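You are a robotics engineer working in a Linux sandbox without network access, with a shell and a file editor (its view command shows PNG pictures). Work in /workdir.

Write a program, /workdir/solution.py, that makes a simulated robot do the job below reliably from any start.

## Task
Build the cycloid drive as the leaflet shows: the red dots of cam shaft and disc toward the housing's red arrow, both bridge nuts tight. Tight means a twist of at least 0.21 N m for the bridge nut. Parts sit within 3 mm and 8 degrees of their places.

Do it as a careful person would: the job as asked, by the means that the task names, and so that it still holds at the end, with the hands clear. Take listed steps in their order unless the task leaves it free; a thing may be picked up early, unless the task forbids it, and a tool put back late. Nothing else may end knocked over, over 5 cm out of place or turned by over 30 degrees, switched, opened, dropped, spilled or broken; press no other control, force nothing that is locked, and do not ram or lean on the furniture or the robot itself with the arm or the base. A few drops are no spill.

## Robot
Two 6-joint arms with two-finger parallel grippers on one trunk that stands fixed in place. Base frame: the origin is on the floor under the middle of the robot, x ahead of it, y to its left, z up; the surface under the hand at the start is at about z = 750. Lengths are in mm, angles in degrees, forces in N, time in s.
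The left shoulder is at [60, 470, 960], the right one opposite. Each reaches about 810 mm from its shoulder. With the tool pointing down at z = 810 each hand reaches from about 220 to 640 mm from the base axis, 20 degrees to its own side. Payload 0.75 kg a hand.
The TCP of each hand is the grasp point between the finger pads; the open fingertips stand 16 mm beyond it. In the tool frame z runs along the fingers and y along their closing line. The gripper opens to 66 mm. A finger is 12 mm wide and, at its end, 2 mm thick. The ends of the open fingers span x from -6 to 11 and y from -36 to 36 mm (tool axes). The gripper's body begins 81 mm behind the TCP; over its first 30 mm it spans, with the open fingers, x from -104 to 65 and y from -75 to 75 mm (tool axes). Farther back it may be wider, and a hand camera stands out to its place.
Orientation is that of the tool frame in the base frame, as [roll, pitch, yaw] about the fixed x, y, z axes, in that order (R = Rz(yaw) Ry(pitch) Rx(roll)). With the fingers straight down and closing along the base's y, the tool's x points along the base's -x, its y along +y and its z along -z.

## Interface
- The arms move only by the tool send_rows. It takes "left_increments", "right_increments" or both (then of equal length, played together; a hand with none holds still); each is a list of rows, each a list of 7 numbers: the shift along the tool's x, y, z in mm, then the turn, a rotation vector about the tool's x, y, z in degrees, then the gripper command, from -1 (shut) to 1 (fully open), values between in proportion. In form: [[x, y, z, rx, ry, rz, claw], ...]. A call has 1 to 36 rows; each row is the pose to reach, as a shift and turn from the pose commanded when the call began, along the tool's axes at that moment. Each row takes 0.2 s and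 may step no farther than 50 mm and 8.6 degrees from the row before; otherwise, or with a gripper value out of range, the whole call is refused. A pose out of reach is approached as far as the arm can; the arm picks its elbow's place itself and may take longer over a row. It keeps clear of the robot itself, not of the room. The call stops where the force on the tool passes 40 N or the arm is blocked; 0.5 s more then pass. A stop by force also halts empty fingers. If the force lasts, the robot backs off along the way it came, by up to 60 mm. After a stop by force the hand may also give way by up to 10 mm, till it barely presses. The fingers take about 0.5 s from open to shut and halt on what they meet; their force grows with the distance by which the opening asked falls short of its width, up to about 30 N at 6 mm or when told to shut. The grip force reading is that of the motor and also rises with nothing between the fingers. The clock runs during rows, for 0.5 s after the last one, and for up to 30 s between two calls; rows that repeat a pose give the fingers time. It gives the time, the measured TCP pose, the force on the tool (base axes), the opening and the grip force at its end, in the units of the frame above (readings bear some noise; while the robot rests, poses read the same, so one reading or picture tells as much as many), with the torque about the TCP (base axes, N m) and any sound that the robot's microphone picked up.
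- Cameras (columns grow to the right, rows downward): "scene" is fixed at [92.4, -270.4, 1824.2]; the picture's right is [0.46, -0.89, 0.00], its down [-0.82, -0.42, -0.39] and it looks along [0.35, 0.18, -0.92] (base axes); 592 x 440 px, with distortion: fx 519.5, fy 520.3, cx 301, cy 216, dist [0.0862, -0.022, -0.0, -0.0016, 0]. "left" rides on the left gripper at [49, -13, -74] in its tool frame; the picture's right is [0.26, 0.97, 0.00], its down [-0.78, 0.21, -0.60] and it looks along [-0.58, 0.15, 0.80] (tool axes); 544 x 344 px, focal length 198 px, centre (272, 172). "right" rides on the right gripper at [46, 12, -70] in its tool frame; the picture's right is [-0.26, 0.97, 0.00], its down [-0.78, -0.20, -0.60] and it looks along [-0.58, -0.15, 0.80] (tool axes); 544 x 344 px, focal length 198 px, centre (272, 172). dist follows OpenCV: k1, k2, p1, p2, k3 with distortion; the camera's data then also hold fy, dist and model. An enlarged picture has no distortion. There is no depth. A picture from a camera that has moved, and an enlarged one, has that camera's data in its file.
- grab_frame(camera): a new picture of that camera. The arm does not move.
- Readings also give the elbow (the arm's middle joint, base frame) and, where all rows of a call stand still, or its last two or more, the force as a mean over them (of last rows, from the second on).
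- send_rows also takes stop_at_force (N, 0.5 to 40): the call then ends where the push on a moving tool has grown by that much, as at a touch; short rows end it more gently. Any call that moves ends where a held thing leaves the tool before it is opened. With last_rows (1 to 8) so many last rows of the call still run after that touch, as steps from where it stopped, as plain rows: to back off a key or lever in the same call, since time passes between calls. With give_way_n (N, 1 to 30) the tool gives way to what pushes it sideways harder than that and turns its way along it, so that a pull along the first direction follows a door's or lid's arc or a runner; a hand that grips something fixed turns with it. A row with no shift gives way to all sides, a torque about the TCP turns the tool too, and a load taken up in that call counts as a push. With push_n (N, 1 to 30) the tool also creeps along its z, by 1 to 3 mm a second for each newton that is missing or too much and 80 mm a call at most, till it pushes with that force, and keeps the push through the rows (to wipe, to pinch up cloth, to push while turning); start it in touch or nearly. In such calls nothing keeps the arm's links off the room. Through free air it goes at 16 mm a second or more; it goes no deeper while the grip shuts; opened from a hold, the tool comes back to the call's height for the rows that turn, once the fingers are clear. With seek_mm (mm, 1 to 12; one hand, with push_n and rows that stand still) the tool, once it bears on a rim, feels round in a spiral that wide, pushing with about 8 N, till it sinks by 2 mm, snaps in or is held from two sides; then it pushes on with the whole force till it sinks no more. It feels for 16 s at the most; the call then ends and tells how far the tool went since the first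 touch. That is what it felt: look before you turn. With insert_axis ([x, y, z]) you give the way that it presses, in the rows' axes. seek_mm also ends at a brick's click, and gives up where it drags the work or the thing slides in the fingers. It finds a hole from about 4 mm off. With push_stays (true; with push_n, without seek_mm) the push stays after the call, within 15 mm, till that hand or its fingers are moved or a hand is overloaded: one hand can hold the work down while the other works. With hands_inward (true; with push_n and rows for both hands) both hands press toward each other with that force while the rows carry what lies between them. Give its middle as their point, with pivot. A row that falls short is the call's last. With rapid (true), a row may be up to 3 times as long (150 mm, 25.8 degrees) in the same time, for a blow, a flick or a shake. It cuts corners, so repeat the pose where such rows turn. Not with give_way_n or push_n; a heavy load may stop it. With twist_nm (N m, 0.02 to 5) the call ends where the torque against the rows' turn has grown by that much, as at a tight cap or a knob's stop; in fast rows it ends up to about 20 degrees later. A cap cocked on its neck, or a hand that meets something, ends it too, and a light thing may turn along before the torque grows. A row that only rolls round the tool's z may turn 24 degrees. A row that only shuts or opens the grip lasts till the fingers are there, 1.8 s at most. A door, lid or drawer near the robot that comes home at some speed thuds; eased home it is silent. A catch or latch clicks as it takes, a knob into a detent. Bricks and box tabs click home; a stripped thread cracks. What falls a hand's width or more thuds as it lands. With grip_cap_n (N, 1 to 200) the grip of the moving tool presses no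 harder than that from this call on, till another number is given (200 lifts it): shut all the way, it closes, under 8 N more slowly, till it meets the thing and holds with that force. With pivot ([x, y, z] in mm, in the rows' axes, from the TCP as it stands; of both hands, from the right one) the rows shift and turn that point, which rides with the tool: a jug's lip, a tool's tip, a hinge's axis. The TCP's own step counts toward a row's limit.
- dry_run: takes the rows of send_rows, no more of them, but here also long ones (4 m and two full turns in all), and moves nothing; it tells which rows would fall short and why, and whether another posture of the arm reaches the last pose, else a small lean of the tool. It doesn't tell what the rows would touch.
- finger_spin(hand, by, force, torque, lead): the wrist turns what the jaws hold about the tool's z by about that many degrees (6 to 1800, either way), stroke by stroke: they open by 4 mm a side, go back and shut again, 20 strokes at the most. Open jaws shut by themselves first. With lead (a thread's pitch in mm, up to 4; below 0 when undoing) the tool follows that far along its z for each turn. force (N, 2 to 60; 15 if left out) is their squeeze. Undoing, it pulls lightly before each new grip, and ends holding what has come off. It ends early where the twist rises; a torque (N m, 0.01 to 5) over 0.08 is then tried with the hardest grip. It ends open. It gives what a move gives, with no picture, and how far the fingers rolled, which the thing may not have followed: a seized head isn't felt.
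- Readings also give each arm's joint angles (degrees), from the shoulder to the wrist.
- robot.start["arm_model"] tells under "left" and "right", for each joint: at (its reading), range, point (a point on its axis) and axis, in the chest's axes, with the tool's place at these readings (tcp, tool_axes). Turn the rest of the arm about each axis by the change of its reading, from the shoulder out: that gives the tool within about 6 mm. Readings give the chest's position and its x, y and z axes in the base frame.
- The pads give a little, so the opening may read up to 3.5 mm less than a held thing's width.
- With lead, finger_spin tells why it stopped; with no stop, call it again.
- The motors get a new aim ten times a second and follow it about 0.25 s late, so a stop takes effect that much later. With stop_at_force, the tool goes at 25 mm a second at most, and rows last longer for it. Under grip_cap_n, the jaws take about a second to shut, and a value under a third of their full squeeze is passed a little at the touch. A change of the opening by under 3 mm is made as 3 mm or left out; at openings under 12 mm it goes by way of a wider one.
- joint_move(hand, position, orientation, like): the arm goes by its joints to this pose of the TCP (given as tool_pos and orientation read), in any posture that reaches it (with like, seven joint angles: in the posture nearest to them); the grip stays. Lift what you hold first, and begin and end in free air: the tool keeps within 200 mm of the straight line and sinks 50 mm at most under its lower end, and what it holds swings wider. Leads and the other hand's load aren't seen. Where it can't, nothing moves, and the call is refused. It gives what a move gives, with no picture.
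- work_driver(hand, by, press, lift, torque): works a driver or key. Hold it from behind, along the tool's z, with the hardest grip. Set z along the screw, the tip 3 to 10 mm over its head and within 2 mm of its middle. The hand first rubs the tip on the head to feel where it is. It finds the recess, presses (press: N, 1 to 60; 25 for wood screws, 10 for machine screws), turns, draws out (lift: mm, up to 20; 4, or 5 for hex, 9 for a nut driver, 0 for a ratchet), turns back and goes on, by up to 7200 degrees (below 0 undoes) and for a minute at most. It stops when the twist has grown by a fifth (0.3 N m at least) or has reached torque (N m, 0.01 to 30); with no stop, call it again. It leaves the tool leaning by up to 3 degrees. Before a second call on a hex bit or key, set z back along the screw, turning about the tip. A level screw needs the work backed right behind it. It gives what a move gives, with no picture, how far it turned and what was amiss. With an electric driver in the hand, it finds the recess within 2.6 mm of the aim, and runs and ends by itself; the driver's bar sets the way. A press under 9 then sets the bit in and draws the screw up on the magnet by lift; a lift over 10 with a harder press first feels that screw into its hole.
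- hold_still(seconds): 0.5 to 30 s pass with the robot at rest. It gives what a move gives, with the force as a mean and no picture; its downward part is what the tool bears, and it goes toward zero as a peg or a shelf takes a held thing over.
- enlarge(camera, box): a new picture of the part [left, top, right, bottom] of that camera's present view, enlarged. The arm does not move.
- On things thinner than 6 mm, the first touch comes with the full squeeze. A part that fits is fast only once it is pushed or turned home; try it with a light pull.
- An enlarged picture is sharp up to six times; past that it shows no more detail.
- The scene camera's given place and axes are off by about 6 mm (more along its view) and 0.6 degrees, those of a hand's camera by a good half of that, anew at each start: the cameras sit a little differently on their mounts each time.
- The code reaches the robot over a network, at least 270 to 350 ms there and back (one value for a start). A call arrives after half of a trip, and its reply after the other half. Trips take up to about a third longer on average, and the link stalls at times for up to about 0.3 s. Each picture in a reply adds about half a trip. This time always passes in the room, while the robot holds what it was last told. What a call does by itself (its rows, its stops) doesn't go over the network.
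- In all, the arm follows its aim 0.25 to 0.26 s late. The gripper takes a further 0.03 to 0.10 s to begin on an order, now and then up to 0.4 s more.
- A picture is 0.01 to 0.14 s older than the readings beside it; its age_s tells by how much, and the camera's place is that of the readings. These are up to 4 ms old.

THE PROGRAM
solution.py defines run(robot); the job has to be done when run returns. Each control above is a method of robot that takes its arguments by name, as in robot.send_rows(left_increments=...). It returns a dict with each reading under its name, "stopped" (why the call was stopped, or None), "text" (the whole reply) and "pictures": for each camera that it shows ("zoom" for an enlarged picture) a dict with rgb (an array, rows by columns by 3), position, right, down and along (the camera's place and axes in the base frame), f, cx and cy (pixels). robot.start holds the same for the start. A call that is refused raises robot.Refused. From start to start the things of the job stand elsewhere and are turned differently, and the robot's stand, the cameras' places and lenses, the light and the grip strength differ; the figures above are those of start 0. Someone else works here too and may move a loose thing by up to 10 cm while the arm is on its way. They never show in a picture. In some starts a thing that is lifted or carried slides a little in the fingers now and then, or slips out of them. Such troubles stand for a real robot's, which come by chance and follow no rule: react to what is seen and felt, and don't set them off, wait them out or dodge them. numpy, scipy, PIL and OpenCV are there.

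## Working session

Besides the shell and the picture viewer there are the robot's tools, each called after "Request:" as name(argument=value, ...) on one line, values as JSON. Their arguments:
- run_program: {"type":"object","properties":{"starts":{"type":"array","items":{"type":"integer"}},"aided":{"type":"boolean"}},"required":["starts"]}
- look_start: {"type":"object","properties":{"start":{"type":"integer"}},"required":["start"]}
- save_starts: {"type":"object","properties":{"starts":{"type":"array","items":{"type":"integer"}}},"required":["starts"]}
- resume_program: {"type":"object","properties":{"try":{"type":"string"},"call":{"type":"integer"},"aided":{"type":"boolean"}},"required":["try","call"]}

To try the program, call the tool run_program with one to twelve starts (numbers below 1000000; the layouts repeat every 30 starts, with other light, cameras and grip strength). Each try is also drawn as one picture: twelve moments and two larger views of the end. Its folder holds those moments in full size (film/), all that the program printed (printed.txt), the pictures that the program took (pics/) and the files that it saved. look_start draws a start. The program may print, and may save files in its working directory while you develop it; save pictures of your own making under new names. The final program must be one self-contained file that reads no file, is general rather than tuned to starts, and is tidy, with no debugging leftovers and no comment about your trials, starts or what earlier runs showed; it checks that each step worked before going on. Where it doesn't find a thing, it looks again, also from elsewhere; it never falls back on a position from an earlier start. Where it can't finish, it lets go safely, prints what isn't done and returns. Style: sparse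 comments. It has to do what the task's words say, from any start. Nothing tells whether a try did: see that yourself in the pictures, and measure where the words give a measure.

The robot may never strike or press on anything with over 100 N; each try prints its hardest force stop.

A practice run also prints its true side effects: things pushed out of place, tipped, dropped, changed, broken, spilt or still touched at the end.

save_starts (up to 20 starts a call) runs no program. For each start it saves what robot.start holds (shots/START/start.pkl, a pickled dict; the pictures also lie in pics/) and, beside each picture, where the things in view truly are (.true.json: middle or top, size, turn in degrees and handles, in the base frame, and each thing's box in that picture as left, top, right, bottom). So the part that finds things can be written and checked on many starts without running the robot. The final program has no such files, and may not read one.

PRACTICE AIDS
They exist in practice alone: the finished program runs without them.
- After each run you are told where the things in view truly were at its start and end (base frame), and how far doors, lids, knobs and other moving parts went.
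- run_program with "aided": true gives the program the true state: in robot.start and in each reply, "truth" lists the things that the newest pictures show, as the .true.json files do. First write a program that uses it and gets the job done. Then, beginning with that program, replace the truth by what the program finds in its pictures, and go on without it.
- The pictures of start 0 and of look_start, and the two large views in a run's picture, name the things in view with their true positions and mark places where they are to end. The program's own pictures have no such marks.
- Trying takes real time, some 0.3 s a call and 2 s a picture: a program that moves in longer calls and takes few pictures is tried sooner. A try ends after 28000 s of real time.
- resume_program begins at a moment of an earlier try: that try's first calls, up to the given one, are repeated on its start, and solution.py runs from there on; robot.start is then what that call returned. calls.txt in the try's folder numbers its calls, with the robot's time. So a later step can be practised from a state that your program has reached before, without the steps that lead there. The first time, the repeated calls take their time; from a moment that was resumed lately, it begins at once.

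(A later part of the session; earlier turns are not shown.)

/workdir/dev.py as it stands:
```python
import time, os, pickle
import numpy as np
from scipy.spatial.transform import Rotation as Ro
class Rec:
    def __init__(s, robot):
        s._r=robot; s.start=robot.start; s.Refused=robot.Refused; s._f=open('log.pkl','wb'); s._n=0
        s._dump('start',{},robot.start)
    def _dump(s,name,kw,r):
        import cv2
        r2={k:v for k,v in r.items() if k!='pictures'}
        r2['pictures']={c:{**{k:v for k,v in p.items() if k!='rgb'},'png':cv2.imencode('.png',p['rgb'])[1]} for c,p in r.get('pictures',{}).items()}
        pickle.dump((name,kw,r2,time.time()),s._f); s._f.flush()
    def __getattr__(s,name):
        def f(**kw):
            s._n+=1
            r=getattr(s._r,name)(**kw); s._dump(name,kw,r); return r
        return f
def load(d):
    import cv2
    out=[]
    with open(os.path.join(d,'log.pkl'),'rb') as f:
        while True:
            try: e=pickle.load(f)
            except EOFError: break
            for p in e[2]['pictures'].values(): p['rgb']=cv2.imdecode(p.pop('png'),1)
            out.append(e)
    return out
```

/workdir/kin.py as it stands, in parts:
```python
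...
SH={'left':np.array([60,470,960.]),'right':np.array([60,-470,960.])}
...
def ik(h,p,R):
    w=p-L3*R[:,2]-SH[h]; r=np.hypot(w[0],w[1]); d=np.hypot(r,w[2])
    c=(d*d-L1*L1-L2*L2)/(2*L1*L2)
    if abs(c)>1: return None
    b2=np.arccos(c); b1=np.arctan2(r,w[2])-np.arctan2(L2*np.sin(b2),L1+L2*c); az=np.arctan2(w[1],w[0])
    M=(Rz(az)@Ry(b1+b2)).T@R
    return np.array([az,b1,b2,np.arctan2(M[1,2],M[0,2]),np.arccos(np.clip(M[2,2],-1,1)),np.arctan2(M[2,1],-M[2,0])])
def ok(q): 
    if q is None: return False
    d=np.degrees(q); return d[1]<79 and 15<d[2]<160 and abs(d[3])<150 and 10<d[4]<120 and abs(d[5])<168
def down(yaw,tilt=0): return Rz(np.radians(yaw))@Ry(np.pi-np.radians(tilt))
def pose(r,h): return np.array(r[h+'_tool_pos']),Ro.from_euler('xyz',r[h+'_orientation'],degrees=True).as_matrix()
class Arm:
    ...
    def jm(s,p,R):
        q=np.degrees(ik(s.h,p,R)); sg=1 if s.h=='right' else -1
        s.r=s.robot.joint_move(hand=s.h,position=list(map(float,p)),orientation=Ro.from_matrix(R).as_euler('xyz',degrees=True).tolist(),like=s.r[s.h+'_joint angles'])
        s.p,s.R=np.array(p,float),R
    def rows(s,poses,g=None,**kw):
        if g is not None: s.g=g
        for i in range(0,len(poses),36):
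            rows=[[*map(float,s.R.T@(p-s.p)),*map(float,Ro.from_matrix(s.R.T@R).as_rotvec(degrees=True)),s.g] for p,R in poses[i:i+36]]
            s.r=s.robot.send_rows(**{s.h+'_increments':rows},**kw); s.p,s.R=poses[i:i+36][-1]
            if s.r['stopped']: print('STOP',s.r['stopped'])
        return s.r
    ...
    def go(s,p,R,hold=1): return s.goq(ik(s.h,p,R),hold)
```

Request:
run_program(starts=[0,1,2,3,4,5,6,7,8,9,10,11])

```text
start 0: the program ran to its end; ended at 148 s after 98 calls; force stops 0; side effects: none; picture: runs/007_start0/film.png
truly, at the start (base frame, mm): drive housing middle [417.0, -135.0, 786.0], turned 105.0 degrees; ring pin middle [338.0, 223.0, 771.0], turned 4.0 degrees; ring pin middle [370.0, 236.0, 771.0], turned 165.0 degrees; ring pin middle [317.0, 99.0, 756.0], turned 90.0 degrees; ring pin middle [390.0, 181.0, 771.0], turned 94.0 degrees; ring pin middle [551.0, 241.0, 771.0], turned -51.0 degrees; ring pin middle [364.0, 193.0, 771.0], turned 157.0 degrees; ring pin middle [533.0, 150.0, 771.0], turned -48.0 degrees; ring pin middle [486.0, 133.0, 771.0], turned -25.0 degrees; ring pin middle [485.0, 287.0, 756.0], turned -41.0 degrees; cam shaft middle [582.0, 11.0, 778.0], turned -148.0 degrees; bronze bush middle [321.0, 23.0, 764.0], turned 68.0 degrees; lobed disc middle [440.0, -310.0, 767.0], turned 47.0 degrees; output flange middle [426.0, -539.0, 779.0], turned 78.0 degrees; bridge plate middle [524.0, -442.0, 770.0], turned -95.0 degrees; bridge nut middle [432.0, 121.0, 765.0], turned 123.0 degrees
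truly, at the end (base frame, mm): drive housing middle [417.0, -135.0, 786.0], turned 105.0 degrees; ring pin middle [338.0, 223.0, 771.0], turned 4.0 degrees; ring pin middle [370.0, 236.0, 771.0], turned 165.0 degrees; ring pin middle [317.0, 99.0, 756.0], turned 90.0 degrees; ring pin middle [390.0, 181.0, 771.0], turned 94.0 degrees; ring pin middle [551.0, 241.0, 771.0], turned -51.0 degrees; ring pin middle [364.0, 193.0, 771.0], turned 157.0 degrees; ring pin middle [533.0, 150.0, 771.0], turned -48.0 degrees; ring pin middle [486.0, 133.0, 771.0], turned -25.0 degrees; ring pin middle [485.0, 287.0, 756.0], turned -41.0 degrees; cam shaft middle [582.0, 11.0, 778.0], turned -148.0 degrees; bronze bush middle [321.0, 23.0, 764.0], turned 68.0 degrees; lobed disc middle [440.0, -310.0, 767.0], turned 47.0 degrees; output flange middle [426.0, -539.0, 779.0], turned 78.0 degrees; bridge plate middle [524.0, -442.0, 770.0], turned -95.0 degrees; bridge nut middle [432.0, 121.0, 765.0], turned 123.0 degrees

start 1: the program ran to its end; ended at 155 s after 98 calls; force stops 0; side effects: none; picture: runs/007_start1/film.png
truly, at the start (base frame, mm): drive housing middle [319.0, -23.0, 786.0], turned 32.0 degrees; ring pin middle [305.0, 189.0, 771.0], turned 20.0 degrees; ring pin middle [376.0, 291.0, 771.0], turned -170.0 degrees; ring pin middle [335.0, 377.0, 756.0], turned -5.0 degrees; ring pin middle [295.0, 374.0, 763.0], turned 26.0 degrees; ring pin middle [412.0, 278.0, 771.0], turned 144.0 degrees; ring pin middle [413.0, 322.0, 771.0], turned -168.0 degrees; ring pin middle [296.0, 312.0, 771.0], turned -64.0 degrees; ring pin middle [464.0, 367.0, 763.0], turned -117.0 degrees; ring pin middle [366.0, 208.0, 771.0], turned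 176.0 degrees; cam shaft middle [468.0, 79.0, 759.0], turned -175.0 degrees; bronze bush middle [491.0, 169.0, 768.0], turned -78.0 degrees; lobed disc middle [338.0, -241.0, 767.0], turned -135.0 degrees; output flange middle [357.0, -431.0, 779.0], turned -82.0 degrees; bridge plate middle [478.0, -385.0, 770.0], turned -97.0 degrees; bridge nut middle [472.0, 299.0, 765.0], turned -113.0 degrees
truly, at the end (base frame, mm): drive housing middle [319.0, -23.0, 786.0], turned 32.0 degrees; ring pin middle [305.0, 189.0, 771.0], turned 20.0 degrees; ring pin middle [376.0, 291.0, 771.0], turned -170.0 degrees; ring pin middle [335.0, 377.0, 756.0], turned -5.0 degrees; ring pin middle [295.0, 374.0, 763.0], turned 26.0 degrees; ring pin middle [412.0, 278.0, 771.0], turned 144.0 degrees; ring pin middle [413.0, 322.0, 771.0], turned -168.0 degrees; ring pin middle [296.0, 312.0, 771.0], turned -64.0 degrees; ring pin middle [464.0, 367.0, 763.0], turned -117.0 degrees; ring pin middle [366.0, 208.0, 771.0], turned 176.0 degrees; cam shaft middle [468.0, 79.0, 759.0], turned -175.0 degrees; bronze bush middle [491.0, 169.0, 768.0], turned -78.0 degrees; lobed disc middle [338.0, -241.0, 767.0], turned -135.0 degrees; output flange middle [357.0, -431.0, 779.0], turned -82.0 degrees; bridge plate middle [478.0, -385.0, 770.0], turned -97.0 degrees; bridge nut middle [472.0, 299.0, 765.0], turned -113.0 degrees

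start 2: the program ran to its end; ended at 143 s after 98 calls; force stops 0; side effects: none; picture: runs/007_start2/film.png
truly, at the start (base frame, mm): drive housing middle [388.0, -171.0, 786.0], turned 52.0 degrees; ring pin middle [339.0, 229.0, 771.0], turned -16.0 degrees; ring pin middle [269.0, 173.0, 756.0], turned -151.0 degrees; ring pin middle [323.0, 127.0, 771.0], turned -90.0 degrees; ring pin middle [390.0, 274.0, 763.0], turned 89.0 degrees; ring pin middle [452.0, 183.0, 771.0], turned -122.0 degrees; ring pin middle [402.0, 174.0, 771.0], turned 102.0 degrees; ring pin middle [283.0, 232.0, 771.0], turned -135.0 degrees; ring pin middle [488.0, 191.0, 771.0], turned -1.0 degrees; ring pin middle [386.0, 132.0, 771.0], turned 70.0 degrees; cam shaft middle [502.0, 301.0, 759.0], turned -3.0 degrees; bronze bush middle [526.0, 14.0, 764.0], turned -154.0 degrees; lobed disc middle [312.0, -361.0, 768.0], turned 60.0 degrees; output flange middle [362.0, -512.0, 779.0], turned 28.0 degrees; bridge plate middle [472.0, -423.0, 770.0], turned -89.0 degrees; bridge nut middle [459.0, 241.0, 765.0], turned 82.0 degrees
truly, at the end (base frame, mm): drive housing middle [388.0, -171.0, 786.0], turned 52.0 degrees; ring pin middle [339.0, 229.0, 771.0], turned -16.0 degrees; ring pin middle [269.0, 173.0, 756.0], turned -151.0 degrees; ring pin middle [323.0, 127.0, 771.0], turned -90.0 degrees; ring pin middle [390.0, 274.0, 763.0], turned 89.0 degrees; ring pin middle [452.0, 183.0, 771.0], turned -122.0 degrees; ring pin middle [402.0, 174.0, 771.0], turned 102.0 degrees; ring pin middle [283.0, 232.0, 771.0], turned -135.0 degrees; ring pin middle [488.0, 191.0, 771.0], turned -1.0 degrees; ring pin middle [386.0, 132.0, 771.0],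 turned 70.0 degrees; cam shaft middle [502.0, 301.0, 759.0], turned -3.0 degrees; bronze bush middle [526.0, 14.0, 764.0], turned -154.0 degrees; lobed disc middle [312.0, -361.0, 768.0], turned 60.0 degrees; output flange middle [362.0, -512.0, 779.0], turned 28.0 degrees; bridge plate middle [472.0, -423.0, 770.0], turned -89.0 degrees; bridge nut middle [459.0, 241.0, 765.0], turned 82.0 degrees

start 3: the program ran to its end; ended at 147 s after 98 calls; force stops 0; side effects: none; picture: runs/007_start3/film.png
truly, at the start (base frame, mm): drive housing middle [467.0, -8.0, 786.0], turned -79.0 degrees; ring pin middle [485.0, 230.0, 771.0], turned -41.0 degrees; ring pin middle [315.0, 337.0, 756.0], turned -97.0 degrees; ring pin middle [373.0, 378.0, 756.0], turned -3.0 degrees; ring pin middle [383.0, 221.0, 771.0], turned 119.0 degrees; ring pin middle [404.0, 352.0, 771.0], turned 176.0 degrees; ring pin middle [466.0, 316.0, 771.0], turned -7.0 degrees; ring pin middle [486.0, 347.0, 771.0], turned 169.0 degrees; ring pin middle [340.0, 204.0, 771.0], turned -98.0 degrees; ring pin middle [530.0, 202.0, 771.0], turned 63.0 degrees; cam shaft middle [335.0, 125.0, 786.0], turned -153.0 degrees; bronze bush middle [576.0, 366.0, 764.0], turned -94.0 degrees; lobed disc middle [402.0, -207.0, 766.0], turned 160.0 degrees; output flange middle [421.0, -442.0, 779.0], turned -59.0 degrees; bridge plate middle [536.0, -341.0, 770.0], turned -90.0 degrees; bridge nut middle [542.0, 277.0, 765.0], turned 83.0 degrees
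truly, at the end (base frame, mm): drive housing middle [467.0, -8.0, 786.0], turned -79.0 degrees; ring pin middle [485.0, 230.0, 771.0], turned -41.0 degrees; ring pin middle [315.0, 337.0, 756.0], turned -97.0 degrees; ring pin middle [373.0, 378.0, 756.0], turned -3.0 degrees; ring pin middle [383.0, 221.0, 771.0], turned 119.0 degrees; ring pin middle [404.0, 352.0, 771.0], turned 176.0 degrees; ring pin middle [466.0, 316.0, 771.0], turned -7.0 degrees; ring pin middle [486.0, 347.0, 771.0], turned 169.0 degrees; ring pin middle [340.0, 204.0, 771.0], turned -98.0 degrees; ring pin middle [530.0, 202.0, 771.0], turned 63.0 degrees; cam shaft middle [335.0, 125.0, 786.0], turned -153.0 degrees; bronze bush middle [576.0, 366.0, 764.0], turned -94.0 degrees; lobed disc middle [402.0, -207.0, 766.0], turned 160.0 degrees; output flange middle [421.0, -442.0, 779.0], turned -59.0 degrees; bridge plate middle [536.0, -341.0, 770.0], turned -90.0 degrees; bridge nut middle [542.0, 277.0, 765.0], turned 83.0 degrees

start 4: the program ran to its end; ended at 154 s after 98 calls; force stops 0; side effects: none; picture: runs/007_start4/film.png
truly, at the start (base frame, mm): drive housing middle [380.0, -1.0, 786.0], turned -7.0 degrees; ring pin middle [462.0, 283.0, 771.0], turned -141.0 degrees; ring pin middle [425.0, 185.0, 771.0], turned -103.0 degrees; ring pin middle [494.0, 251.0, 771.0], turned 171.0 degrees; ring pin middle [335.0, 212.0, 771.0], turned 171.0 degrees; ring pin middle [425.0, 239.0, 771.0], turned -81.0 degrees; ring pin middle [423.0, 368.0, 763.0], turned 114.0 degrees; ring pin middle [342.0, 304.0, 771.0], turned -105.0 degrees; ring pin middle [551.0, 354.0, 771.0], turned -37.0 degrees; ring pin middle [501.0, 219.0, 771.0],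 turned -144.0 degrees; cam shaft middle [426.0, 124.0, 786.0], turned 25.0 degrees; bronze bush middle [571.0, 108.0, 764.0], turned -8.0 degrees; lobed disc middle [319.0, -276.0, 766.0], turned -178.0 degrees; output flange middle [406.0, -425.0, 779.0], turned -136.0 degrees; bridge plate middle [517.0, -351.0, 770.0], turned -94.0 degrees; bridge nut middle [394.0, 293.0, 765.0], turned -167.0 degrees
truly, at the end (base frame, mm): drive housing middle [380.0, -1.0, 786.0], turned -7.0 degrees; ring pin middle [462.0, 283.0, 771.0], turned -141.0 degrees; ring pin middle [425.0, 185.0, 771.0], turned -103.0 degrees; ring pin middle [494.0, 251.0, 771.0], turned 171.0 degrees; ring pin middle [335.0, 212.0, 771.0], turned 171.0 degrees; ring pin middle [425.0, 239.0, 771.0], turned -81.0 degrees; ring pin middle [423.0, 368.0, 763.0], turned 114.0 degrees; ring pin middle [342.0, 304.0, 771.0], turned -105.0 degrees; ring pin middle [551.0, 354.0, 771.0], turned -37.0 degrees; ring pin middle [501.0, 219.0, 771.0], turned -144.0 degrees; cam shaft middle [426.0, 124.0, 786.0], turned 25.0 degrees; lobed disc middle [319.0, -276.0, 766.0], turned -178.0 degrees; output flange middle [406.0, -425.0, 779.0], turned -136.0 degrees; bridge plate middle [517.0, -351.0, 770.0], turned -94.0 degrees; bridge nut middle [394.0, 293.0, 765.0], turned -167.0 degrees; bridge nut middle [465.0, 370.0, 759.0], turned -4.0 degrees

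start 5: the program ran to its end; ended at 153 s after 98 calls; force stops 0; side effects: none; picture: runs/007_start5/film.png
truly, at the start (base frame, mm): drive housing middle [384.0, 6.0, 786.0], turned -153.0 degrees; ring pin middle [536.0, 424.0, 763.0], turned 162.0 degrees; ring pin middle [499.0, 350.0, 771.0], turned -174.0 degrees; ring pin middle [545.0, 311.0, 771.0], turned 127.0 degrees; ring pin middle [332.0, 327.0, 771.0], turned -140.0 degrees; ring pin middle [372.0, 379.0, 771.0], turned -43.0 degrees; ring pin middle [343.0, 382.0, 771.0], turned 3.0 degrees; ring pin middle [462.0, 424.0, 763.0], turned 101.0 degrees; ring pin middle [310.0, 263.0, 756.0], turned -93.0 degrees; ring pin middle [552.0, 351.0, 771.0], turned -76.0 degrees; bronze bush middle [439.0, 219.0, 768.0], turned -90.0 degrees; lobed disc middle [331.0, -206.0, 768.0], turned 106.0 degrees; output flange middle [392.0, -329.0, 779.0], turned 2.0 degrees; bridge plate middle [522.0, -255.0, 770.0], turned -84.0 degrees; bridge nut middle [417.0, 419.0, 759.0], turned -65.0 degrees; bridge nut middle [496.0, 251.0, 765.0], turned 103.0 degrees
truly, at the end (base frame, mm): drive housing middle [384.0, 6.0, 786.0], turned -153.0 degrees; ring pin middle [536.0, 424.0, 763.0], turned 162.0 degrees; ring pin middle [499.0, 350.0, 771.0], turned -174.0 degrees; ring pin middle [545.0, 311.0, 771.0], turned 127.0 degrees; ring pin middle [332.0, 327.0, 771.0], turned -140.0 degrees; ring pin middle [372.0, 379.0, 771.0], turned -43.0 degrees; ring pin middle [343.0, 382.0, 771.0], turned 3.0 degrees; ring pin middle [462.0, 424.0, 763.0], turned 101.0 degrees; ring pin middle [310.0, 263.0, 756.0], turned -93.0 degrees; ring pin middle [552.0, 351.0, 771.0],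 turned -76.0 degrees; bronze bush middle [439.0, 219.0, 768.0], turned -90.0 degrees; lobed disc middle [331.0, -206.0, 768.0], turned 106.0 degrees; output flange middle [392.0, -329.0, 779.0], turned 2.0 degrees; bridge plate middle [522.0, -255.0, 770.0], turned -84.0 degrees; bridge nut middle [417.0, 419.0, 759.0], turned -65.0 degrees; bridge nut middle [496.0, 251.0, 765.0], turned 103.0 degrees

start 6: the program ran to its end; ended at 149 s after 98 calls; force stops 0; side effects: none; picture: runs/007_start6/film.png
truly, at the start (base frame, mm): drive housing middle [476.0, -89.0, 786.0], turned -101.0 degrees; ring pin middle [601.0, 300.0, 771.0], turned -31.0 degrees; ring pin middle [506.0, 320.0, 763.0], turned -14.0 degrees; ring pin middle [414.0, 151.0, 771.0], turned -132.0 degrees; ring pin middle [478.0, 139.0, 771.0], turned -21.0 degrees; ring pin middle [386.0, 177.0, 771.0], turned -99.0 degrees; ring pin middle [407.0, 209.0, 771.0], turned 176.0 degrees; ring pin middle [602.0, 237.0, 771.0], turned 102.0 degrees; ring pin middle [376.0, 323.0, 763.0], turned -173.0 degrees; ring pin middle [566.0, 290.0, 771.0], turned -128.0 degrees; cam shaft middle [606.0, 111.0, 786.0], turned -171.0 degrees; bronze bush middle [421.0, 58.0, 764.0], turned 117.0 degrees; lobed disc middle [385.0, -296.0, 767.0], turned -177.0 degrees; output flange middle [439.0, -404.0, 779.0], turned 157.0 degrees; bridge plate middle [580.0, -403.0, 770.0], turned -89.0 degrees; bridge nut middle [386.0, 277.0, 765.0], turned 153.0 degrees
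truly, at the end (base frame, mm): drive housing middle [476.0, -89.0, 786.0], turned -101.0 degrees; ring pin middle [601.0, 300.0, 771.0], turned -31.0 degrees; ring pin middle [506.0, 320.0, 763.0], turned -14.0 degrees; ring pin middle [414.0, 151.0, 771.0], turned -132.0 degrees; ring pin middle [478.0, 139.0, 771.0], turned -21.0 degrees; ring pin middle [386.0, 177.0, 771.0], turned -99.0 degrees; ring pin middle [407.0, 209.0, 771.0], turned 176.0 degrees; ring pin middle [602.0, 237.0, 771.0], turned 102.0 degrees; ring pin middle [376.0, 323.0, 763.0], turned -173.0 degrees; ring pin middle [566.0, 290.0, 771.0], turned -128.0 degrees; cam shaft middle [606.0, 111.0, 786.0], turned -171.0 degrees; bronze bush middle [421.0, 58.0, 764.0], turned 117.0 degrees; lobed disc middle [385.0, -296.0, 767.0], turned -177.0 degrees; output flange middle [439.0, -404.0, 779.0], turned 157.0 degrees; bridge plate middle [580.0, -403.0, 770.0], turned -89.0 degrees; bridge nut middle [386.0, 277.0, 765.0], turned 153.0 degrees

start 7: the program ran to its end; ended at 143 s after 98 calls; force stops 0; side effects: none; picture: runs/007_start7/film.png
truly, at the start (base frame, mm): drive housing middle [355.0, -151.0, 786.0], turned 173.0 degrees; ring pin middle [394.0, 274.0, 763.0], turned -124.0 degrees; ring pin middle [407.0, 169.0, 771.0], turned -31.0 degrees; ring pin middle [287.0, 156.0, 771.0], turned 126.0 degrees; ring pin middle [360.0, 136.0, 771.0], turned -159.0 degrees; ring pin middle [301.0, 194.0, 771.0], turned 25.0 degrees; ring pin middle [374.0, 103.0, 771.0], turned 17.0 degrees; ring pin middle [337.0, 254.0, 763.0], turned -36.0 degrees; ring pin middle [473.0, 209.0, 771.0], turned 28.0 degrees; ring pin middle [301.0, 229.0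, 771.0], turned 145.0 degrees; cam shaft middle [389.0, 31.0, 786.0], turned -26.0 degrees; bronze bush middle [460.0, 14.0, 768.0], turned 81.0 degrees; lobed disc middle [275.0, -383.0, 768.0], turned 94.0 degrees; output flange middle [331.0, -495.0, 779.0], turned 48.0 degrees; bridge plate middle [463.0, -448.0, 770.0], turned -83.0 degrees; bridge nut middle [448.0, 153.0, 765.0], turned 19.0 degrees
truly, at the end (base frame, mm): drive housing middle [355.0, -151.0, 786.0], turned 173.0 degrees; ring pin middle [394.0, 274.0, 763.0], turned -124.0 degrees; ring pin middle [407.0, 169.0, 771.0], turned -31.0 degrees; ring pin middle [287.0, 156.0, 771.0], turned 126.0 degrees; ring pin middle [360.0, 136.0, 771.0], turned -159.0 degrees; ring pin middle [301.0, 194.0, 771.0], turned 25.0 degrees; ring pin middle [374.0, 103.0, 771.0], turned 17.0 degrees; ring pin middle [337.0, 254.0, 763.0], turned -36.0 degrees; ring pin middle [473.0, 209.0, 771.0], turned 28.0 degrees; ring pin middle [301.0, 229.0, 771.0], turned 145.0 degrees; cam shaft middle [389.0, 31.0, 786.0], turned -26.0 degrees; bronze bush middle [460.0, 14.0, 768.0], turned 81.0 degrees; lobed disc middle [275.0, -383.0, 768.0], turned 94.0 degrees; output flange middle [331.0, -495.0, 779.0], turned 48.0 degrees; bridge plate middle [463.0, -448.0, 770.0], turned -83.0 degrees; bridge nut middle [448.0, 153.0, 765.0], turned 19.0 degrees

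start 8: the program ran to its end; ended at 149 s after 98 calls; force stops 0; side effects: none; picture: runs/007_start8/film.png
truly, at the start (base frame, mm): drive housing middle [462.0, -126.0, 786.0], turned 28.0 degrees; ring pin middle [386.0, 90.0, 771.0], turned -135.0 degrees; ring pin middle [585.0, 191.0, 771.0], turned 119.0 degrees; ring pin middle [421.0, 103.0, 771.0], turned -86.0 degrees; ring pin middle [387.0, 146.0, 771.0], turned 177.0 degrees; ring pin middle [459.0, 271.0, 763.0], turned -57.0 degrees; ring pin middle [515.0, 111.0, 771.0], turned 83.0 degrees; ring pin middle [438.0, 189.0, 771.0], turned 129.0 degrees; ring pin middle [535.0, 190.0, 771.0], turned -44.0 degrees; ring pin middle [494.0, 150.0, 771.0], turned 16.0 degrees; cam shaft middle [601.0, 60.0, 786.0], turned 93.0 degrees; bronze bush middle [493.0, 13.0, 765.0], turned 143.0 degrees; lobed disc middle [468.0, -363.0, 768.0], turned 100.0 degrees; output flange middle [488.0, -507.0, 779.0], turned -6.0 degrees; bridge plate middle [559.0, -415.0, 770.0], turned -84.0 degrees; bridge nut middle [562.0, 241.0, 765.0], turned -146.0 degrees
truly, at the end (base frame, mm): drive housing middle [462.0, -126.0, 786.0], turned 28.0 degrees; ring pin middle [386.0, 90.0, 771.0], turned -135.0 degrees; ring pin middle [585.0, 191.0, 771.0], turned 119.0 degrees; ring pin middle [421.0, 103.0, 771.0], turned -86.0 degrees; ring pin middle [387.0, 146.0, 771.0], turned 177.0 degrees; ring pin middle [459.0, 271.0, 763.0], turned -57.0 degrees; ring pin middle [515.0, 111.0, 771.0], turned 83.0 degrees; ring pin middle [438.0, 189.0, 771.0], turned 129.0 degrees; ring pin middle [535.0, 190.0, 771.0], turned -44.0 degrees; ring pin middle [494.0, 150.0, 771.0], turned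 16.0 degrees; cam shaft middle [601.0, 60.0, 786.0], turned 93.0 degrees; lobed disc middle [468.0, -363.0, 768.0], turned 100.0 degrees; output flange middle [488.0, -507.0, 779.0], turned -6.0 degrees; bridge plate middle [559.0, -415.0, 770.0], turned -84.0 degrees; bridge nut middle [562.0, 241.0, 765.0], turned -146.0 degrees; bridge nut middle [583.0, 130.0, 765.0], turned -90.0 degrees

start 9: the program ran to its end; ended at 153 s after 98 calls; force stops 0; side effects: none; picture: runs/007_start9/film.png
truly, at the start (base frame, mm): drive housing middle [479.0, -132.0, 786.0], turned 87.0 degrees; ring pin middle [446.0, 148.0, 771.0], turned 154.0 degrees; ring pin middle [407.0, 264.0, 771.0], turned 31.0 degrees; ring pin middle [497.0, 186.0, 771.0], turned -21.0 degrees; ring pin middle [534.0, 173.0, 771.0], turned 9.0 degrees; ring pin middle [525.0, 144.0, 771.0], turned -127.0 degrees; ring pin middle [566.0, 216.0, 771.0], turned 110.0 degrees; ring pin middle [478.0, 142.0, 771.0], turned 82.0 degrees; ring pin middle [601.0, 262.0, 771.0], turned 150.0 degrees; ring pin middle [389.0, 217.0, 771.0], turned 89.0 degrees; cam shaft middle [488.0, 81.0, 786.0], turned -158.0 degrees; bronze bush middle [608.0, 58.0, 764.0], turned -9.0 degrees; lobed disc middle [385.0, -322.0, 768.0], turned -160.0 degrees; output flange middle [442.0, -468.0, 779.0], turned -82.0 degrees; bridge plate middle [562.0, -435.0, 770.0], turned -97.0 degrees; bridge nut middle [591.0, 306.0, 765.0], turned 59.0 degrees
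truly, at the end (base frame, mm): drive housing middle [479.0, -132.0, 786.0], turned 87.0 degrees; ring pin middle [446.0, 148.0, 771.0], turned 154.0 degrees; ring pin middle [407.0, 264.0, 771.0], turned 31.0 degrees; ring pin middle [497.0, 186.0, 771.0], turned -21.0 degrees; ring pin middle [534.0, 173.0, 771.0], turned 9.0 degrees; ring pin middle [525.0, 144.0, 771.0], turned -127.0 degrees; ring pin middle [566.0, 216.0, 771.0], turned 110.0 degrees; ring pin middle [478.0, 142.0, 771.0], turned 82.0 degrees; ring pin middle [601.0, 262.0, 771.0], turned 150.0 degrees; ring pin middle [389.0, 217.0, 771.0], turned 89.0 degrees; cam shaft middle [488.0, 81.0, 786.0], turned -158.0 degrees; bronze bush middle [608.0, 58.0, 764.0], turned -9.0 degrees; lobed disc middle [385.0, -322.0, 768.0], turned -160.0 degrees; output flange middle [442.0, -468.0, 779.0], turned -82.0 degrees; bridge plate middle [562.0, -435.0, 770.0], turned -97.0 degrees; bridge nut middle [591.0, 306.0, 765.0], turned 59.0 degrees

start 10: the program ran to its end; ended at 152 s after 98 calls; force stops 0; side effects: none; picture: runs/007_start10/film.png
truly, at the start (base frame, mm): drive housing middle [345.0, -104.0, 786.0], turned -154.0 degrees; ring pin middle [259.0, 135.0, 771.0], turned 177.0 degrees; ring pin middle [374.0, 188.0, 771.0], turned -154.0 degrees; ring pin middle [212.0, 257.0, 756.0], turned -87.0 degrees; ring pin middle [243.0, 174.0, 771.0], turned -5.0 degrees; ring pin middle [295.0, 249.0, 771.0], turned 89.0 degrees; ring pin middle [419.0, 309.0, 771.0], turned -11.0 degrees; ring pin middle [290.0, 306.0, 771.0], turned -61.0 degrees; ring pin middle [214.0, 135.0, 756.0], turned -87.0 degrees; ring pin middle [429.0, 265.0, 771.0],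 turned 18.0 degrees; cam shaft middle [323.0, 123.0, 786.0], turned -51.0 degrees; bronze bush middle [447.0, 114.0, 768.0], turned -125.0 degrees; lobed disc middle [251.0, -278.0, 768.0], turned 169.0 degrees; output flange middle [289.0, -431.0, 779.0], turned -165.0 degrees; bridge plate middle [431.0, -355.0, 770.0], turned -91.0 degrees; bridge nut middle [373.0, 294.0, 765.0], turned -19.0 degrees
truly, at the end (base frame, mm): drive housing middle [345.0, -104.0, 786.0], turned -154.0 degrees; ring pin middle [259.0, 135.0, 771.0], turned 177.0 degrees; ring pin middle [374.0, 188.0, 771.0], turned -154.0 degrees; ring pin middle [212.0, 257.0, 756.0], turned -87.0 degrees; ring pin middle [243.0, 174.0, 771.0], turned -5.0 degrees; ring pin middle [295.0, 249.0, 771.0], turned 89.0 degrees; ring pin middle [419.0, 309.0, 771.0], turned -11.0 degrees; ring pin middle [290.0, 306.0, 771.0], turned -61.0 degrees; ring pin middle [214.0, 135.0, 756.0], turned -87.0 degrees; ring pin middle [429.0, 265.0, 771.0], turned 18.0 degrees; cam shaft middle [323.0, 123.0, 786.0], turned -51.0 degrees; bronze bush middle [447.0, 114.0, 768.0], turned -125.0 degrees; lobed disc middle [251.0, -278.0, 768.0], turned 169.0 degrees; output flange middle [289.0, -431.0, 779.0], turned -165.0 degrees; bridge plate middle [431.0, -355.0, 770.0], turned -91.0 degrees; bridge nut middle [373.0, 294.0, 765.0], turned -19.0 degrees

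start 11: the program ran to its end; ended at 154 s after 98 calls; force stops 0; side effects: none; picture: runs/007_start11/film.png
truly, at the start (base frame, mm): drive housing middle [339.0, -74.0, 786.0], turned -91.0 degrees; ring pin middle [329.0, 185.0, 771.0], turned 107.0 degrees; ring pin middle [367.0, 153.0, 771.0], turned 162.0 degrees; ring pin middle [324.0, 283.0, 771.0], turned -152.0 degrees; ring pin middle [212.0, 236.0, 756.0], turned -91.0 degrees; ring pin middle [320.0, 140.0, 771.0], turned -76.0 degrees; ring pin middle [414.0, 144.0, 771.0], turned 114.0 degrees; ring pin middle [268.0, 221.0, 771.0], turned -147.0 degrees; ring pin middle [319.0, 323.0, 763.0], turned 128.0 degrees; ring pin middle [247.0, 145.0, 771.0], turned -52.0 degrees; cam shaft middle [247.0, 88.0, 786.0], turned 155.0 degrees; bronze bush middle [461.0, 124.0, 768.0], turned -5.0 degrees; lobed disc middle [333.0, -297.0, 768.0], turned 137.0 degrees; output flange middle [314.0, -454.0, 779.0], turned -131.0 degrees; bridge plate middle [431.0, -419.0, 770.0], turned -93.0 degrees; bridge nut middle [428.0, 306.0, 765.0], turned -106.0 degrees
truly, at the end (base frame, mm): drive housing middle [339.0, -74.0, 786.0], turned -91.0 degrees; ring pin middle [329.0, 185.0, 771.0], turned 107.0 degrees; ring pin middle [367.0, 153.0, 771.0], turned 162.0 degrees; ring pin middle [324.0, 283.0, 771.0], turned -152.0 degrees; ring pin middle [212.0, 236.0, 756.0], turned -91.0 degrees; ring pin middle [320.0, 140.0, 771.0], turned -76.0 degrees; ring pin middle [414.0, 144.0, 771.0], turned 114.0 degrees; ring pin middle [268.0, 221.0, 771.0], turned -147.0 degrees; ring pin middle [319.0, 323.0, 763.0], turned 128.0 degrees; ring pin middle [247.0, 145.0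, 771.0], turned -52.0 degrees; cam shaft middle [247.0, 88.0, 786.0], turned 155.0 degrees; bronze bush middle [461.0, 124.0, 768.0], turned -5.0 degrees; lobed disc middle [333.0, -297.0, 768.0], turned 137.0 degrees; output flange middle [314.0, -454.0, 779.0], turned -131.0 degrees; bridge plate middle [431.0, -419.0, 770.0], turned -93.0 degrees; bridge nut middle [428.0, 306.0, 765.0], turned -106.0 degrees
```

```bash
cd /workdir; sed -n 49,64p top.txt; python3 - <<'E'
from dev import *
import glob
np.set_printoptions(precision=2,suppress=True,linewidth=160)
for d in sorted(glob.glob('runs/007_*')):
    L=load(d); print(d,round(L[0][3]%10000),round(L[-1][3]-L[0][3]),L[-1][2]['time_s'],len(L))
for e in pickle.load(open('runs/007_start0/fr.pkl','rb'))[:48]:
    print(e[1],e[2],np.degrees(e[3]-e[4]),e[6])
E
```

```text
top - 19:24:03 up 27 min,  0 users,  load average: 0.21, 0.07, 0.02
Tasks: 97 total, 1 running, 96 sleep, 0 d-sleep, 0 stopped, 0 zombie
%Cpu(s):  0.0 us,  2.4 sy,  0.0 ni, 97.6 id,  0.0 wa,  0.0 hi,  0.0 si,  0.0 st 
MiB Mem :   3984.7 total,   3450.4 free,    481.6 used,    270.7 buff/cache     
MiB Swap:      0.0 total,      0.0 free,      0.0 used.   3503.1 avail Mem 

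  PID USER      PR  NI    VIRT    RES    SHR S  %CPU  %MEM     TIME+ COMMAND
    1 root      10 -10   69720  15956   9960 S   0.0   0.4   0:04.97 process_a+
    2 root      20   0       0      0      0 S   0.0   0.0   0:00.00 kthreadd
    3 root      20   0       0      0      0 S   0.0   0.0   0:00.00 pool_work+
    4 root       0 -20       0      0      0 I   0.0   0.0   0:00.00 kworker/R+
    5 root       0 -20       0      0      0 I   0.0   0.0   0:00.00 kworker/R+
    6 root       0 -20       0      0      0 I   0.0   0.0   0:00.00 kworker/R+
    7 root       0 -20       0      0      0 I   0.0   0.0   0:00.00 kworker/R+
    8 root       0 -20       0      0      0 I   0.0   0.0   0:00.00 kworker/R+
    9 root      20   0       0      0      0 I   0.0   0.0   0:00.15 kworker/0+
runs/007_start0 237 172 147.6 99
runs/007_start1 385 169 155.0 99
runs/007_start10 237 186 152.0 99
runs/007_start11 237 188 153.5 99
runs/007_start2 237 167 142.7 99
runs/007_start3 385 159 147.0 99
runs/007_start4 312 168 153.5 99
runs/007_start5 388 164 152.8 99
runs/007_start6 314 163 149.0 99
runs/007_start7 377 158 143.2 99
runs/007_start8 313 166 149.2 99
runs/007_start9 307 171 152.4 99
jm 1.6 [-0.01 -0.15 -0.17 -0.    0.02 -0.11] [0.6, 1.2, 2.5]
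0.25 2.9 [ 0.17 -0.45 -0.08  0.25 -0.12  0.07] [-0.2, -1.1, 2.3]
0.5 4.1 [ 0.04 -0.67  0.1   0.28 -0.32  0.02] [-0.9, 0.2, 0.9]
0.75 5.3 [ 0.13 -0.94  0.02 -0.01 -0.12  0.12] [4.0, 3.0, 2.6]
1 6.6 [ 0.06 -1.23  0.34  0.24 -0.5   0.05] [-2.0, -1.7, -0.3]
1.25 7.8 [ 0.15 -1.45 -0.03  0.16  0.04  0.28] [5.5, 6.2, 0.3]
1.5 9.0 [ 0.21 -1.71  0.07  0.07 -0.22 -0.04] [6.3, 6.5, -0.8]
2 10.3 [-0.06 -2.02  0.09  0.46 -0.32 -0.16] [7.1, 7.8, -1.6]
2.5 11.5 [ 0.01 -2.14  0.27  0.21 -0.53 -0.08] [7.5, 8.1, -1.8]
3 12.7 [-0.05 -1.9  -0.02  0.32 -0.22 -0.05] [8.1, 8.0, -1.7]
2.75 13.9 [-0.27 -1.62 -0.29 -0.04  0.02 -0.22] [6.4, 7.2, -1.2]
2.5 15.2 [-0.14 -1.33 -0.57 -0.31  0.04 -0.09] [0.2, 0.4, -2.5]
2.25 16.4 [-0.12 -1.05 -0.62 -0.02 -0.07 -0.11] [-3.9, -3.2, -1.9]
2 17.6 [-0.05 -0.85 -0.73 -0.26  0.08 -0.25] [-2.7, -2.9, -1.0]
1.75 18.9 [-0.18 -0.56 -0.89 -0.08  0.26 -0.05] [-4.7, -5.3, -0.8]
1.5 20.1 [-0.25 -0.36 -1.03 -0.01  0.34 -0.25] [-3.6, -2.8, -0.4]
1.25 21.3 [-0.16 -0.11 -1.24 -0.04  0.43 -0.15] [-6.5, -6.3, 0.0]
1 22.6 [-0.06 -0.19 -0.9  -0.2  -0.09 -0.21] [-6.8, -7.0, 0.6]
0.5 23.8 [-0.15 -0.23 -0.76  0.06  0.09 -0.09] [-6.4, -7.0, -1.0]
0 25.0 [ 0.02 -0.31 -0.77 -0.22  0.18  0.  ] [-5.9, -5.1, -0.5]
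-1 26.2 [-0.18 -0.23 -0.88  0.    0.32 -0.23] [-7.0, -5.9, -0.2]
-1 27.5 [-0.17 -0.26 -0.8   0.    0.27 -0.23] [-6.2, -5.8, -0.3]
-1 28.7 [-0.16 -0.3  -0.73  0.    0.25 -0.22] [-6.2, -5.3, 0.1]
-1 29.9 [-0.16 -0.32 -0.68  0.    0.21 -0.22] [-5.3, -5.2, 0.0]
-1 31.1 [-0.14 -0.33 -0.66  0.    0.2  -0.19] [-5.1, -4.5, 0.0]
2 32.4 [-0.17 -2.46  1.04  0.14 -0.81  0.05] [7.7, 9.0, -0.4]
2 33.6 [-0.17 -2.42  1.    0.14 -0.81  0.05] [7.5, 7.5, -2.4]
2 34.8 [-0.12 -2.39  0.98  0.04 -0.82  0.14] [6.9, 8.4, -2.2]
2 36.1 [-0.12 -2.36  0.95  0.04 -0.82  0.14] [5.2, 7.7, -1.6]
1 37.3 [-0.32 -1.33 -0.02  0.   -0.32 -0.44] [1.0, 0.6, -2.1]
1 38.5 [-0.32 -1.32 -0.01  0.   -0.35 -0.44] [1.0, 0.9, -2.3]
1 39.8 [-0.31 -1.32  0.02  0.   -0.37 -0.44] [1.7, 1.3, -1.6]
-3 41.2 [-0.11 -0.47 -0.49 -0.29 -0.2  -0.17] [-7.7, -6.5, -0.1]
-2 42.4 [-0.1  -1.53 -0.08  0.32 -0.1   0.03] [6.5, 6.3, -1.4]
-2 43.7 [-0.11 -1.51 -0.1   0.31 -0.11  0.02] [5.4, 5.8, -0.8]
3 45.1 [ 0.04 -1.85 -0.1   0.21 -0.11  0.39] [6.8, 6.9, -1.4]
2 46.4 [ 0.1  -0.87 -1.03 -0.27  0.38  0.12] [-2.4, -2.0, -1.3]
2 47.6 [ 0.11 -0.83 -1.06 -0.27  0.47  0.13] [-2.0, -0.9, -1.2]
rnd 50.1 [ 0.24 -1.86 -0.96 -0.24  0.3   0.5 ] [1.1, 1.0, -4.5]
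rnd 53.9 [-0.03 -2.21  0.61  0.53 -0.22 -0.45] [6.9, 8.3, -1.9]
rnd 56.5 [ 0.27 -1.53 -0.    0.    0.24  0.07] [5.4, 5.4, -0.1]
rnd 58.4 [ 0.2   0.04 -1.75 -0.24  0.42  0.01] [-6.5, -6.0, -0.5]
rnd 60.6 [ 0.18 -0.5   0.07  0.33 -0.11 -0.04] [1.4, 2.0, 1.0]
rnd 63.0 [ 0.1  -0.62 -0.53 -0.08 -0.28 -0.05] [-2.9, -3.3, 1.3]
rnd 64.6 [-0.24 -1.62 -0.8  -0.13  0.59 -0.13] [7.3, 7.2, -2.6]
rnd 67.1 [ 0.37 -0.53 -0.73  0.13 -0.33  0.42] [-5.8, -6.4, 0.7]
rnd 70.1 [-0.03 -1.84  0.16 -0.51 -0.09 -0.16] [8.1, 6.2, -2.2]
rnd 72.3 [-0.12 -1.17 -1.14  0.4  -0.36 -0.23] [3.8, 2.3, -1.8]
```

```bash
cd /workdir; cat > solution.py <<'E'
import sys; sys.path.insert(0,'/workdir')
from dev import *
from kin import *
def run(robot):
    robot=Rec(robot)
    T={t['name']:np.array(t['centre']) for t in robot.start['truth']}
    A={h:Arm(robot,h) for h in SH}
    home={'left':(np.array([330,400,980.]),down(0)),'right':(np.array([330,-400,980.]),down(0))}
    for h in A: A[h].jm(*home[h])
    def zoom(h,c,size):
        a=A[h]; p,R=pose(a.r,h); s=1 if h=='right' else -1
        C=R@np.array([[-s*.256,.967,0],[-.776,-s*.205,-.597],[-.577,-s*.153,.802]]).T; t=p+R@[48.5,s*12.8,-74.5]
        v=C.T@(c-t); u=197.8*v[:2]/v[2]+[272,172]; w=max(197.8*size/v[2]/2*1.3,29)
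        robot.enlarge(camera=h,box=[int(max(0,u[0]-w*1.58)),int(max(0,u[1]-w)),int(min(544,u[0]+w*1.58)),int(min(344,u[1]+w))])
    def view(h,c,dyaw,tilt,d,size,tag):
        az=np.degrees(np.arctan2(*(c-SH[h])[1::-1])); R=down(az+dyaw,tilt); p=c-R@[8,0,d]
        if not ok(ik(h,p,R)): print('skip',tag,dyaw,tilt); return
        A[h].go(p,R,hold=3); zoom(h,c,size); robot.hold_still(seconds=.5); print(robot._n-1,h,tag,dyaw,tilt)
    H=T['drive housing']*[1,1,0]+[0,0,770]
    for h in ('right','left'):
        a=A[h]
        for dy,tl,d in ((0,0,120),(60,10,110),(120,-10,110),(150,-25,130),(-150,-20,130),(-100,0,110),(-60,30,130),(0,40,140),(50,35,140),(0,15,170),(-30,20,90)):
            view(h,H,dy,tl,d,130,'housing')
        view(h,H,0,10,130,130,'housing')
        for g in (1,.6,.2,-.2,-.6,-.9,-1):
            a.rows([(a.p,a.R)]*3,g=g); robot.grab_frame(camera=h); robot.enlarge(camera=h,box=[181,100,363,215]); robot.hold_still(seconds=.5); print(robot._n-1,'fingers',g,a.r[h+'_opening'])
        a.rows([(a.p,a.R)]*2,g=1)
        if h=='right': parts=[('lobed disc',85),('output flange',85),('bridge plate',150)]
        else: parts=[('cam shaft',65),('bronze bush',45),('bridge nut',45),('ring pin',40)]
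        for n,size in parts:
            c=T[n]; a.go(a.p+[0,0,30],a.R)
            for dy,tl in ((0,5),(70,20),(0,40),(-70,30)): view(h,c,dy,tl,75 if size<100 else 100,size,n)
        a.go(*home[h])
    # one hand looks at the other
    A['left'].go(np.array([400,130,900.]),down(-90),hold=1)
    R=down(90,50); A['right'].go(np.array([400,-170,990.]),R,hold=2)
    for yaw in (-180,-135,-90,-45,0,45,90):
        A['left'].go(np.array([400,130,900.]),down(yaw),hold=2); robot.enlarge(camera='right',box=[100,60,444,278]); robot.hold_still(seconds=.5); print(robot._n-1,'hand',yaw)
E
```

```text
(no output)
```

Request:
run_program(starts=[1,22], aided=true)

```text
start 1: the program ran to its end; ended at 373 s after 223 calls; force stops 0; side effects: none; picture: runs/008_start1/film.png
truly, at the start (base frame, mm): drive housing middle [319.0, -23.0, 786.0], turned 32.0 degrees; ring pin middle [305.0, 189.0, 771.0], turned 20.0 degrees; ring pin middle [376.0, 291.0, 771.0], turned -170.0 degrees; ring pin middle [335.0, 377.0, 756.0], turned -5.0 degrees; ring pin middle [295.0, 374.0, 763.0], turned 26.0 degrees; ring pin middle [412.0, 278.0, 771.0], turned 144.0 degrees; ring pin middle [413.0, 322.0, 771.0], turned -168.0 degrees; ring pin middle [296.0, 312.0, 771.0], turned -64.0 degrees; ring pin middle [464.0, 367.0, 763.0], turned -117.0 degrees; ring pin middle [366.0, 208.0, 771.0], turned 176.0 degrees; cam shaft middle [468.0, 79.0, 759.0], turned -175.0 degrees; bronze bush middle [491.0, 169.0, 768.0], turned -78.0 degrees; lobed disc middle [338.0, -241.0, 767.0], turned -135.0 degrees; output flange middle [357.0, -431.0, 779.0], turned -82.0 degrees; bridge plate middle [478.0, -385.0, 770.0], turned -97.0 degrees; bridge nut middle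 [472.0, 299.0, 765.0], turned -113.0 degrees
truly, at the end (base frame, mm): drive housing middle [319.0, -23.0, 786.0], turned 32.0 degrees; ring pin middle [305.0, 189.0, 771.0], turned 20.0 degrees; ring pin middle [376.0, 291.0, 771.0], turned -170.0 degrees; ring pin middle [335.0, 377.0, 756.0], turned -5.0 degrees; ring pin middle [295.0, 374.0, 763.0], turned 26.0 degrees; ring pin middle [412.0, 278.0, 771.0], turned 144.0 degrees; ring pin middle [413.0, 322.0, 771.0], turned -168.0 degrees; ring pin middle [296.0, 312.0, 771.0], turned -64.0 degrees; ring pin middle [464.0, 367.0, 763.0], turned -117.0 degrees; ring pin middle [366.0, 208.0, 771.0], turned 176.0 degrees; cam shaft middle [468.0, 79.0, 759.0], turned -175.0 degrees; bronze bush middle [491.0, 169.0, 768.0], turned -78.0 degrees; lobed disc middle [338.0, -241.0, 767.0], turned -135.0 degrees; output flange middle [357.0, -431.0, 779.0], turned -82.0 degrees; bridge plate middle [478.0, -385.0, 770.0], turned -97.0 degrees; bridge nut middle [472.0, 299.0, 765.0], turned -113.0 degrees
4 right housing 0 0
7 right housing 60 10
10 right housing 120 -10
13 right housing 150 -25
17 right housing -150 -20
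20 right housing -100 0
23 right housing -60 30
skip housing 0 40
26 right housing 50 35
29 right housing 0 15
32 right housing -30 20
35 right housing 0 10
39 fingers 1 66.1
43 fingers 0.6 53.1
47 fingers 0.2 40.0
51 fingers -0.2 26.1
55 fingers -0.6 13.0
59 fingers -0.9 4.1
63 fingers -1 0.0
68 right lobed disc 0 5
71 right lobed disc 70 20
skip lobed disc 0 40
74 right lobed disc -70 30
78 right output flange 0 5
81 right output flange 70 20
skip output flange 0 40
84 right output flange -70 30
88 right bridge plate 0 5
91 right bridge plate 70 20
skip bridge plate 0 40
94 right bridge plate -70 30
98 left housing 0 0
101 left housing 60 10
104 left housing 120 -10
107 left housing 150 -25
111 left housing -150 -20
114 left housing -100 0
117 left housing -60 30
skip housing 0 40
120 left housing 50 35
123 left housing 0 15
126 left housing -30 20
129 left housing 0 10
133 fingers 1 66.1
137 fingers 0.6 53.1
141 fingers 0.2 40.0
145 fingers -0.2 26.1
149 fingers -0.6 13.0
153 fingers -0.9 4.1
157 fingers -1 0.0
162 left cam shaft 0 5
165 left cam shaft 70 20
skip cam shaft 0 40
168 left cam shaft -70 30
172 left bronze bush 0 5
175 left bronze bush 70 20
skip bronze bush 0 40
178 left bronze bush -70 30
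182 left bridge nut 0 5
185 left bridge nut 70 20
skip bridge nut 0 40
188 left bridge nut -70 30
192 left ring pin 0 5
195 left ring pin 70 20
skip ring pin 0 40
198 left ring pin -70 30
204 hand -180
207 hand -135
210 hand -90
213 hand -45
216 hand 0
219 hand 45
222 hand 90

start 22: the program ran to its end; ended at 348 s after 223 calls; force stops 0; side effects: none; picture: runs/008_start22/film.png
truly, at the start (base frame, mm): drive housing middle [292.0, -39.0, 786.0], turned 146.0 degrees; ring pin middle [326.0, 324.0, 771.0], turned 177.0 degrees; ring pin middle [277.0, 212.0, 771.0], turned 106.0 degrees; ring pin middle [359.0, 344.0, 771.0], turned -74.0 degrees; ring pin middle [391.0, 192.0, 771.0], turned -176.0 degrees; ring pin middle [275.0, 338.0, 771.0], turned 23.0 degrees; ring pin middle [389.0, 387.0, 756.0], turned -171.0 degrees; ring pin middle [337.0, 207.0, 771.0], turned 67.0 degrees; ring pin middle [440.0, 346.0, 771.0], turned 124.0 degrees; ring pin middle [346.0, 283.0, 771.0], turned -67.0 degrees; cam shaft middle [450.0, 175.0, 786.0], turned -63.0 degrees; bronze bush middle [328.0, 166.0, 768.0], turned -119.0 degrees; lobed disc middle [301.0, -219.0, 766.0], turned -88.0 degrees; output flange middle [295.0, -416.0, 779.0], turned -125.0 degrees; bridge plate middle [431.0, -348.0, 770.0], turned -87.0 degrees; bridge nut middle [264.0, 296.0, 765.0], turned -106.0 degrees
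truly, at the end (base frame, mm): drive housing middle [292.0, -39.0, 786.0], turned 146.0 degrees; ring pin middle [326.0, 324.0, 771.0], turned 177.0 degrees; ring pin middle [277.0, 212.0, 771.0], turned 106.0 degrees; ring pin middle [359.0, 344.0, 771.0], turned -74.0 degrees; ring pin middle [391.0, 192.0, 771.0], turned -176.0 degrees; ring pin middle [275.0, 338.0, 771.0], turned 23.0 degrees; ring pin middle [389.0, 387.0, 756.0], turned -171.0 degrees; ring pin middle [337.0, 207.0, 771.0], turned 67.0 degrees; ring pin middle [440.0, 346.0, 771.0], turned 124.0 degrees; ring pin middle [346.0, 283.0, 771.0], turned -67.0 degrees; cam shaft middle [450.0, 175.0, 786.0], turned -63.0 degrees; bronze bush middle [328.0, 166.0, 768.0], turned -119.0 degrees; lobed disc middle [301.0, -219.0, 766.0], turned -88.0 degrees; output flange middle [295.0, -416.0, 779.0], turned -125.0 degrees; bridge plate middle [431.0, -348.0, 770.0], turned -87.0 degrees; bridge nut middle [264.0, 296.0, 765.0], turned -106.0 degrees
4 right housing 0 0
7 right housing 60 10
10 right housing 120 -10
13 right housing 150 -25
17 right housing -150 -20
20 right housing -100 0
23 right housing -60 30
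skip housing 0 40
26 right housing 50 35
29 right housing 0 15
32 right housing -30 20
35 right housing 0 10
39 fingers 1 65.9
43 fingers 0.6 52.9
47 fingers 0.2 40.0
51 fingers -0.2 25.9
55 fingers -0.6 13.0
59 fingers -0.9 4.0
63 fingers -1 0.0
68 right lobed disc 0 5
71 right lobed disc 70 20
skip lobed disc 0 40
74 right lobed disc -70 30
78 right output flange 0 5
81 right output flange 70 20
skip output flange 0 40
84 right output flange -70 30
88 right bridge plate 0 5
91 right bridge plate 70 20
skip bridge plate 0 40
94 right bridge plate -70 30
98 left housing 0 0
101 left housing 60 10
104 left housing 120 -10
107 left housing 150 -25
111 left housing -150 -20
114 left housing -100 0
117 left housing -60 30
skip housing 0 40
120 left housing 50 35
123 left housing 0 15
126 left housing -30 20
129 left housing 0 10
133 fingers 1 65.9
137 fingers 0.6 52.9
141 fingers 0.2 40.0
145 fingers -0.2 25.9
149 fingers -0.6 13.0
153 fingers -0.9 4.0
157 fingers -1 0.0
162 left cam shaft 0 5
165 left cam shaft 70 20
skip cam shaft 0 40
168 left cam shaft -70 30
172 left bronze bush 0 5
175 left bronze bush 70 20
skip bronze bush 0 40
178 left bronze bush -70 30
182 left bridge nut 0 5
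185 left bridge nut 70 20
skip bridge nut 0 40
188 left bridge nut -70 30
192 left ring pin 0 5
195 left ring pin 70 20
skip ring pin 0 40
198 left ring pin -70 30
204 hand -180
207 hand -135
210 hand -90
213 hand -45
216 hand 0
219 hand 45
222 hand 90
```

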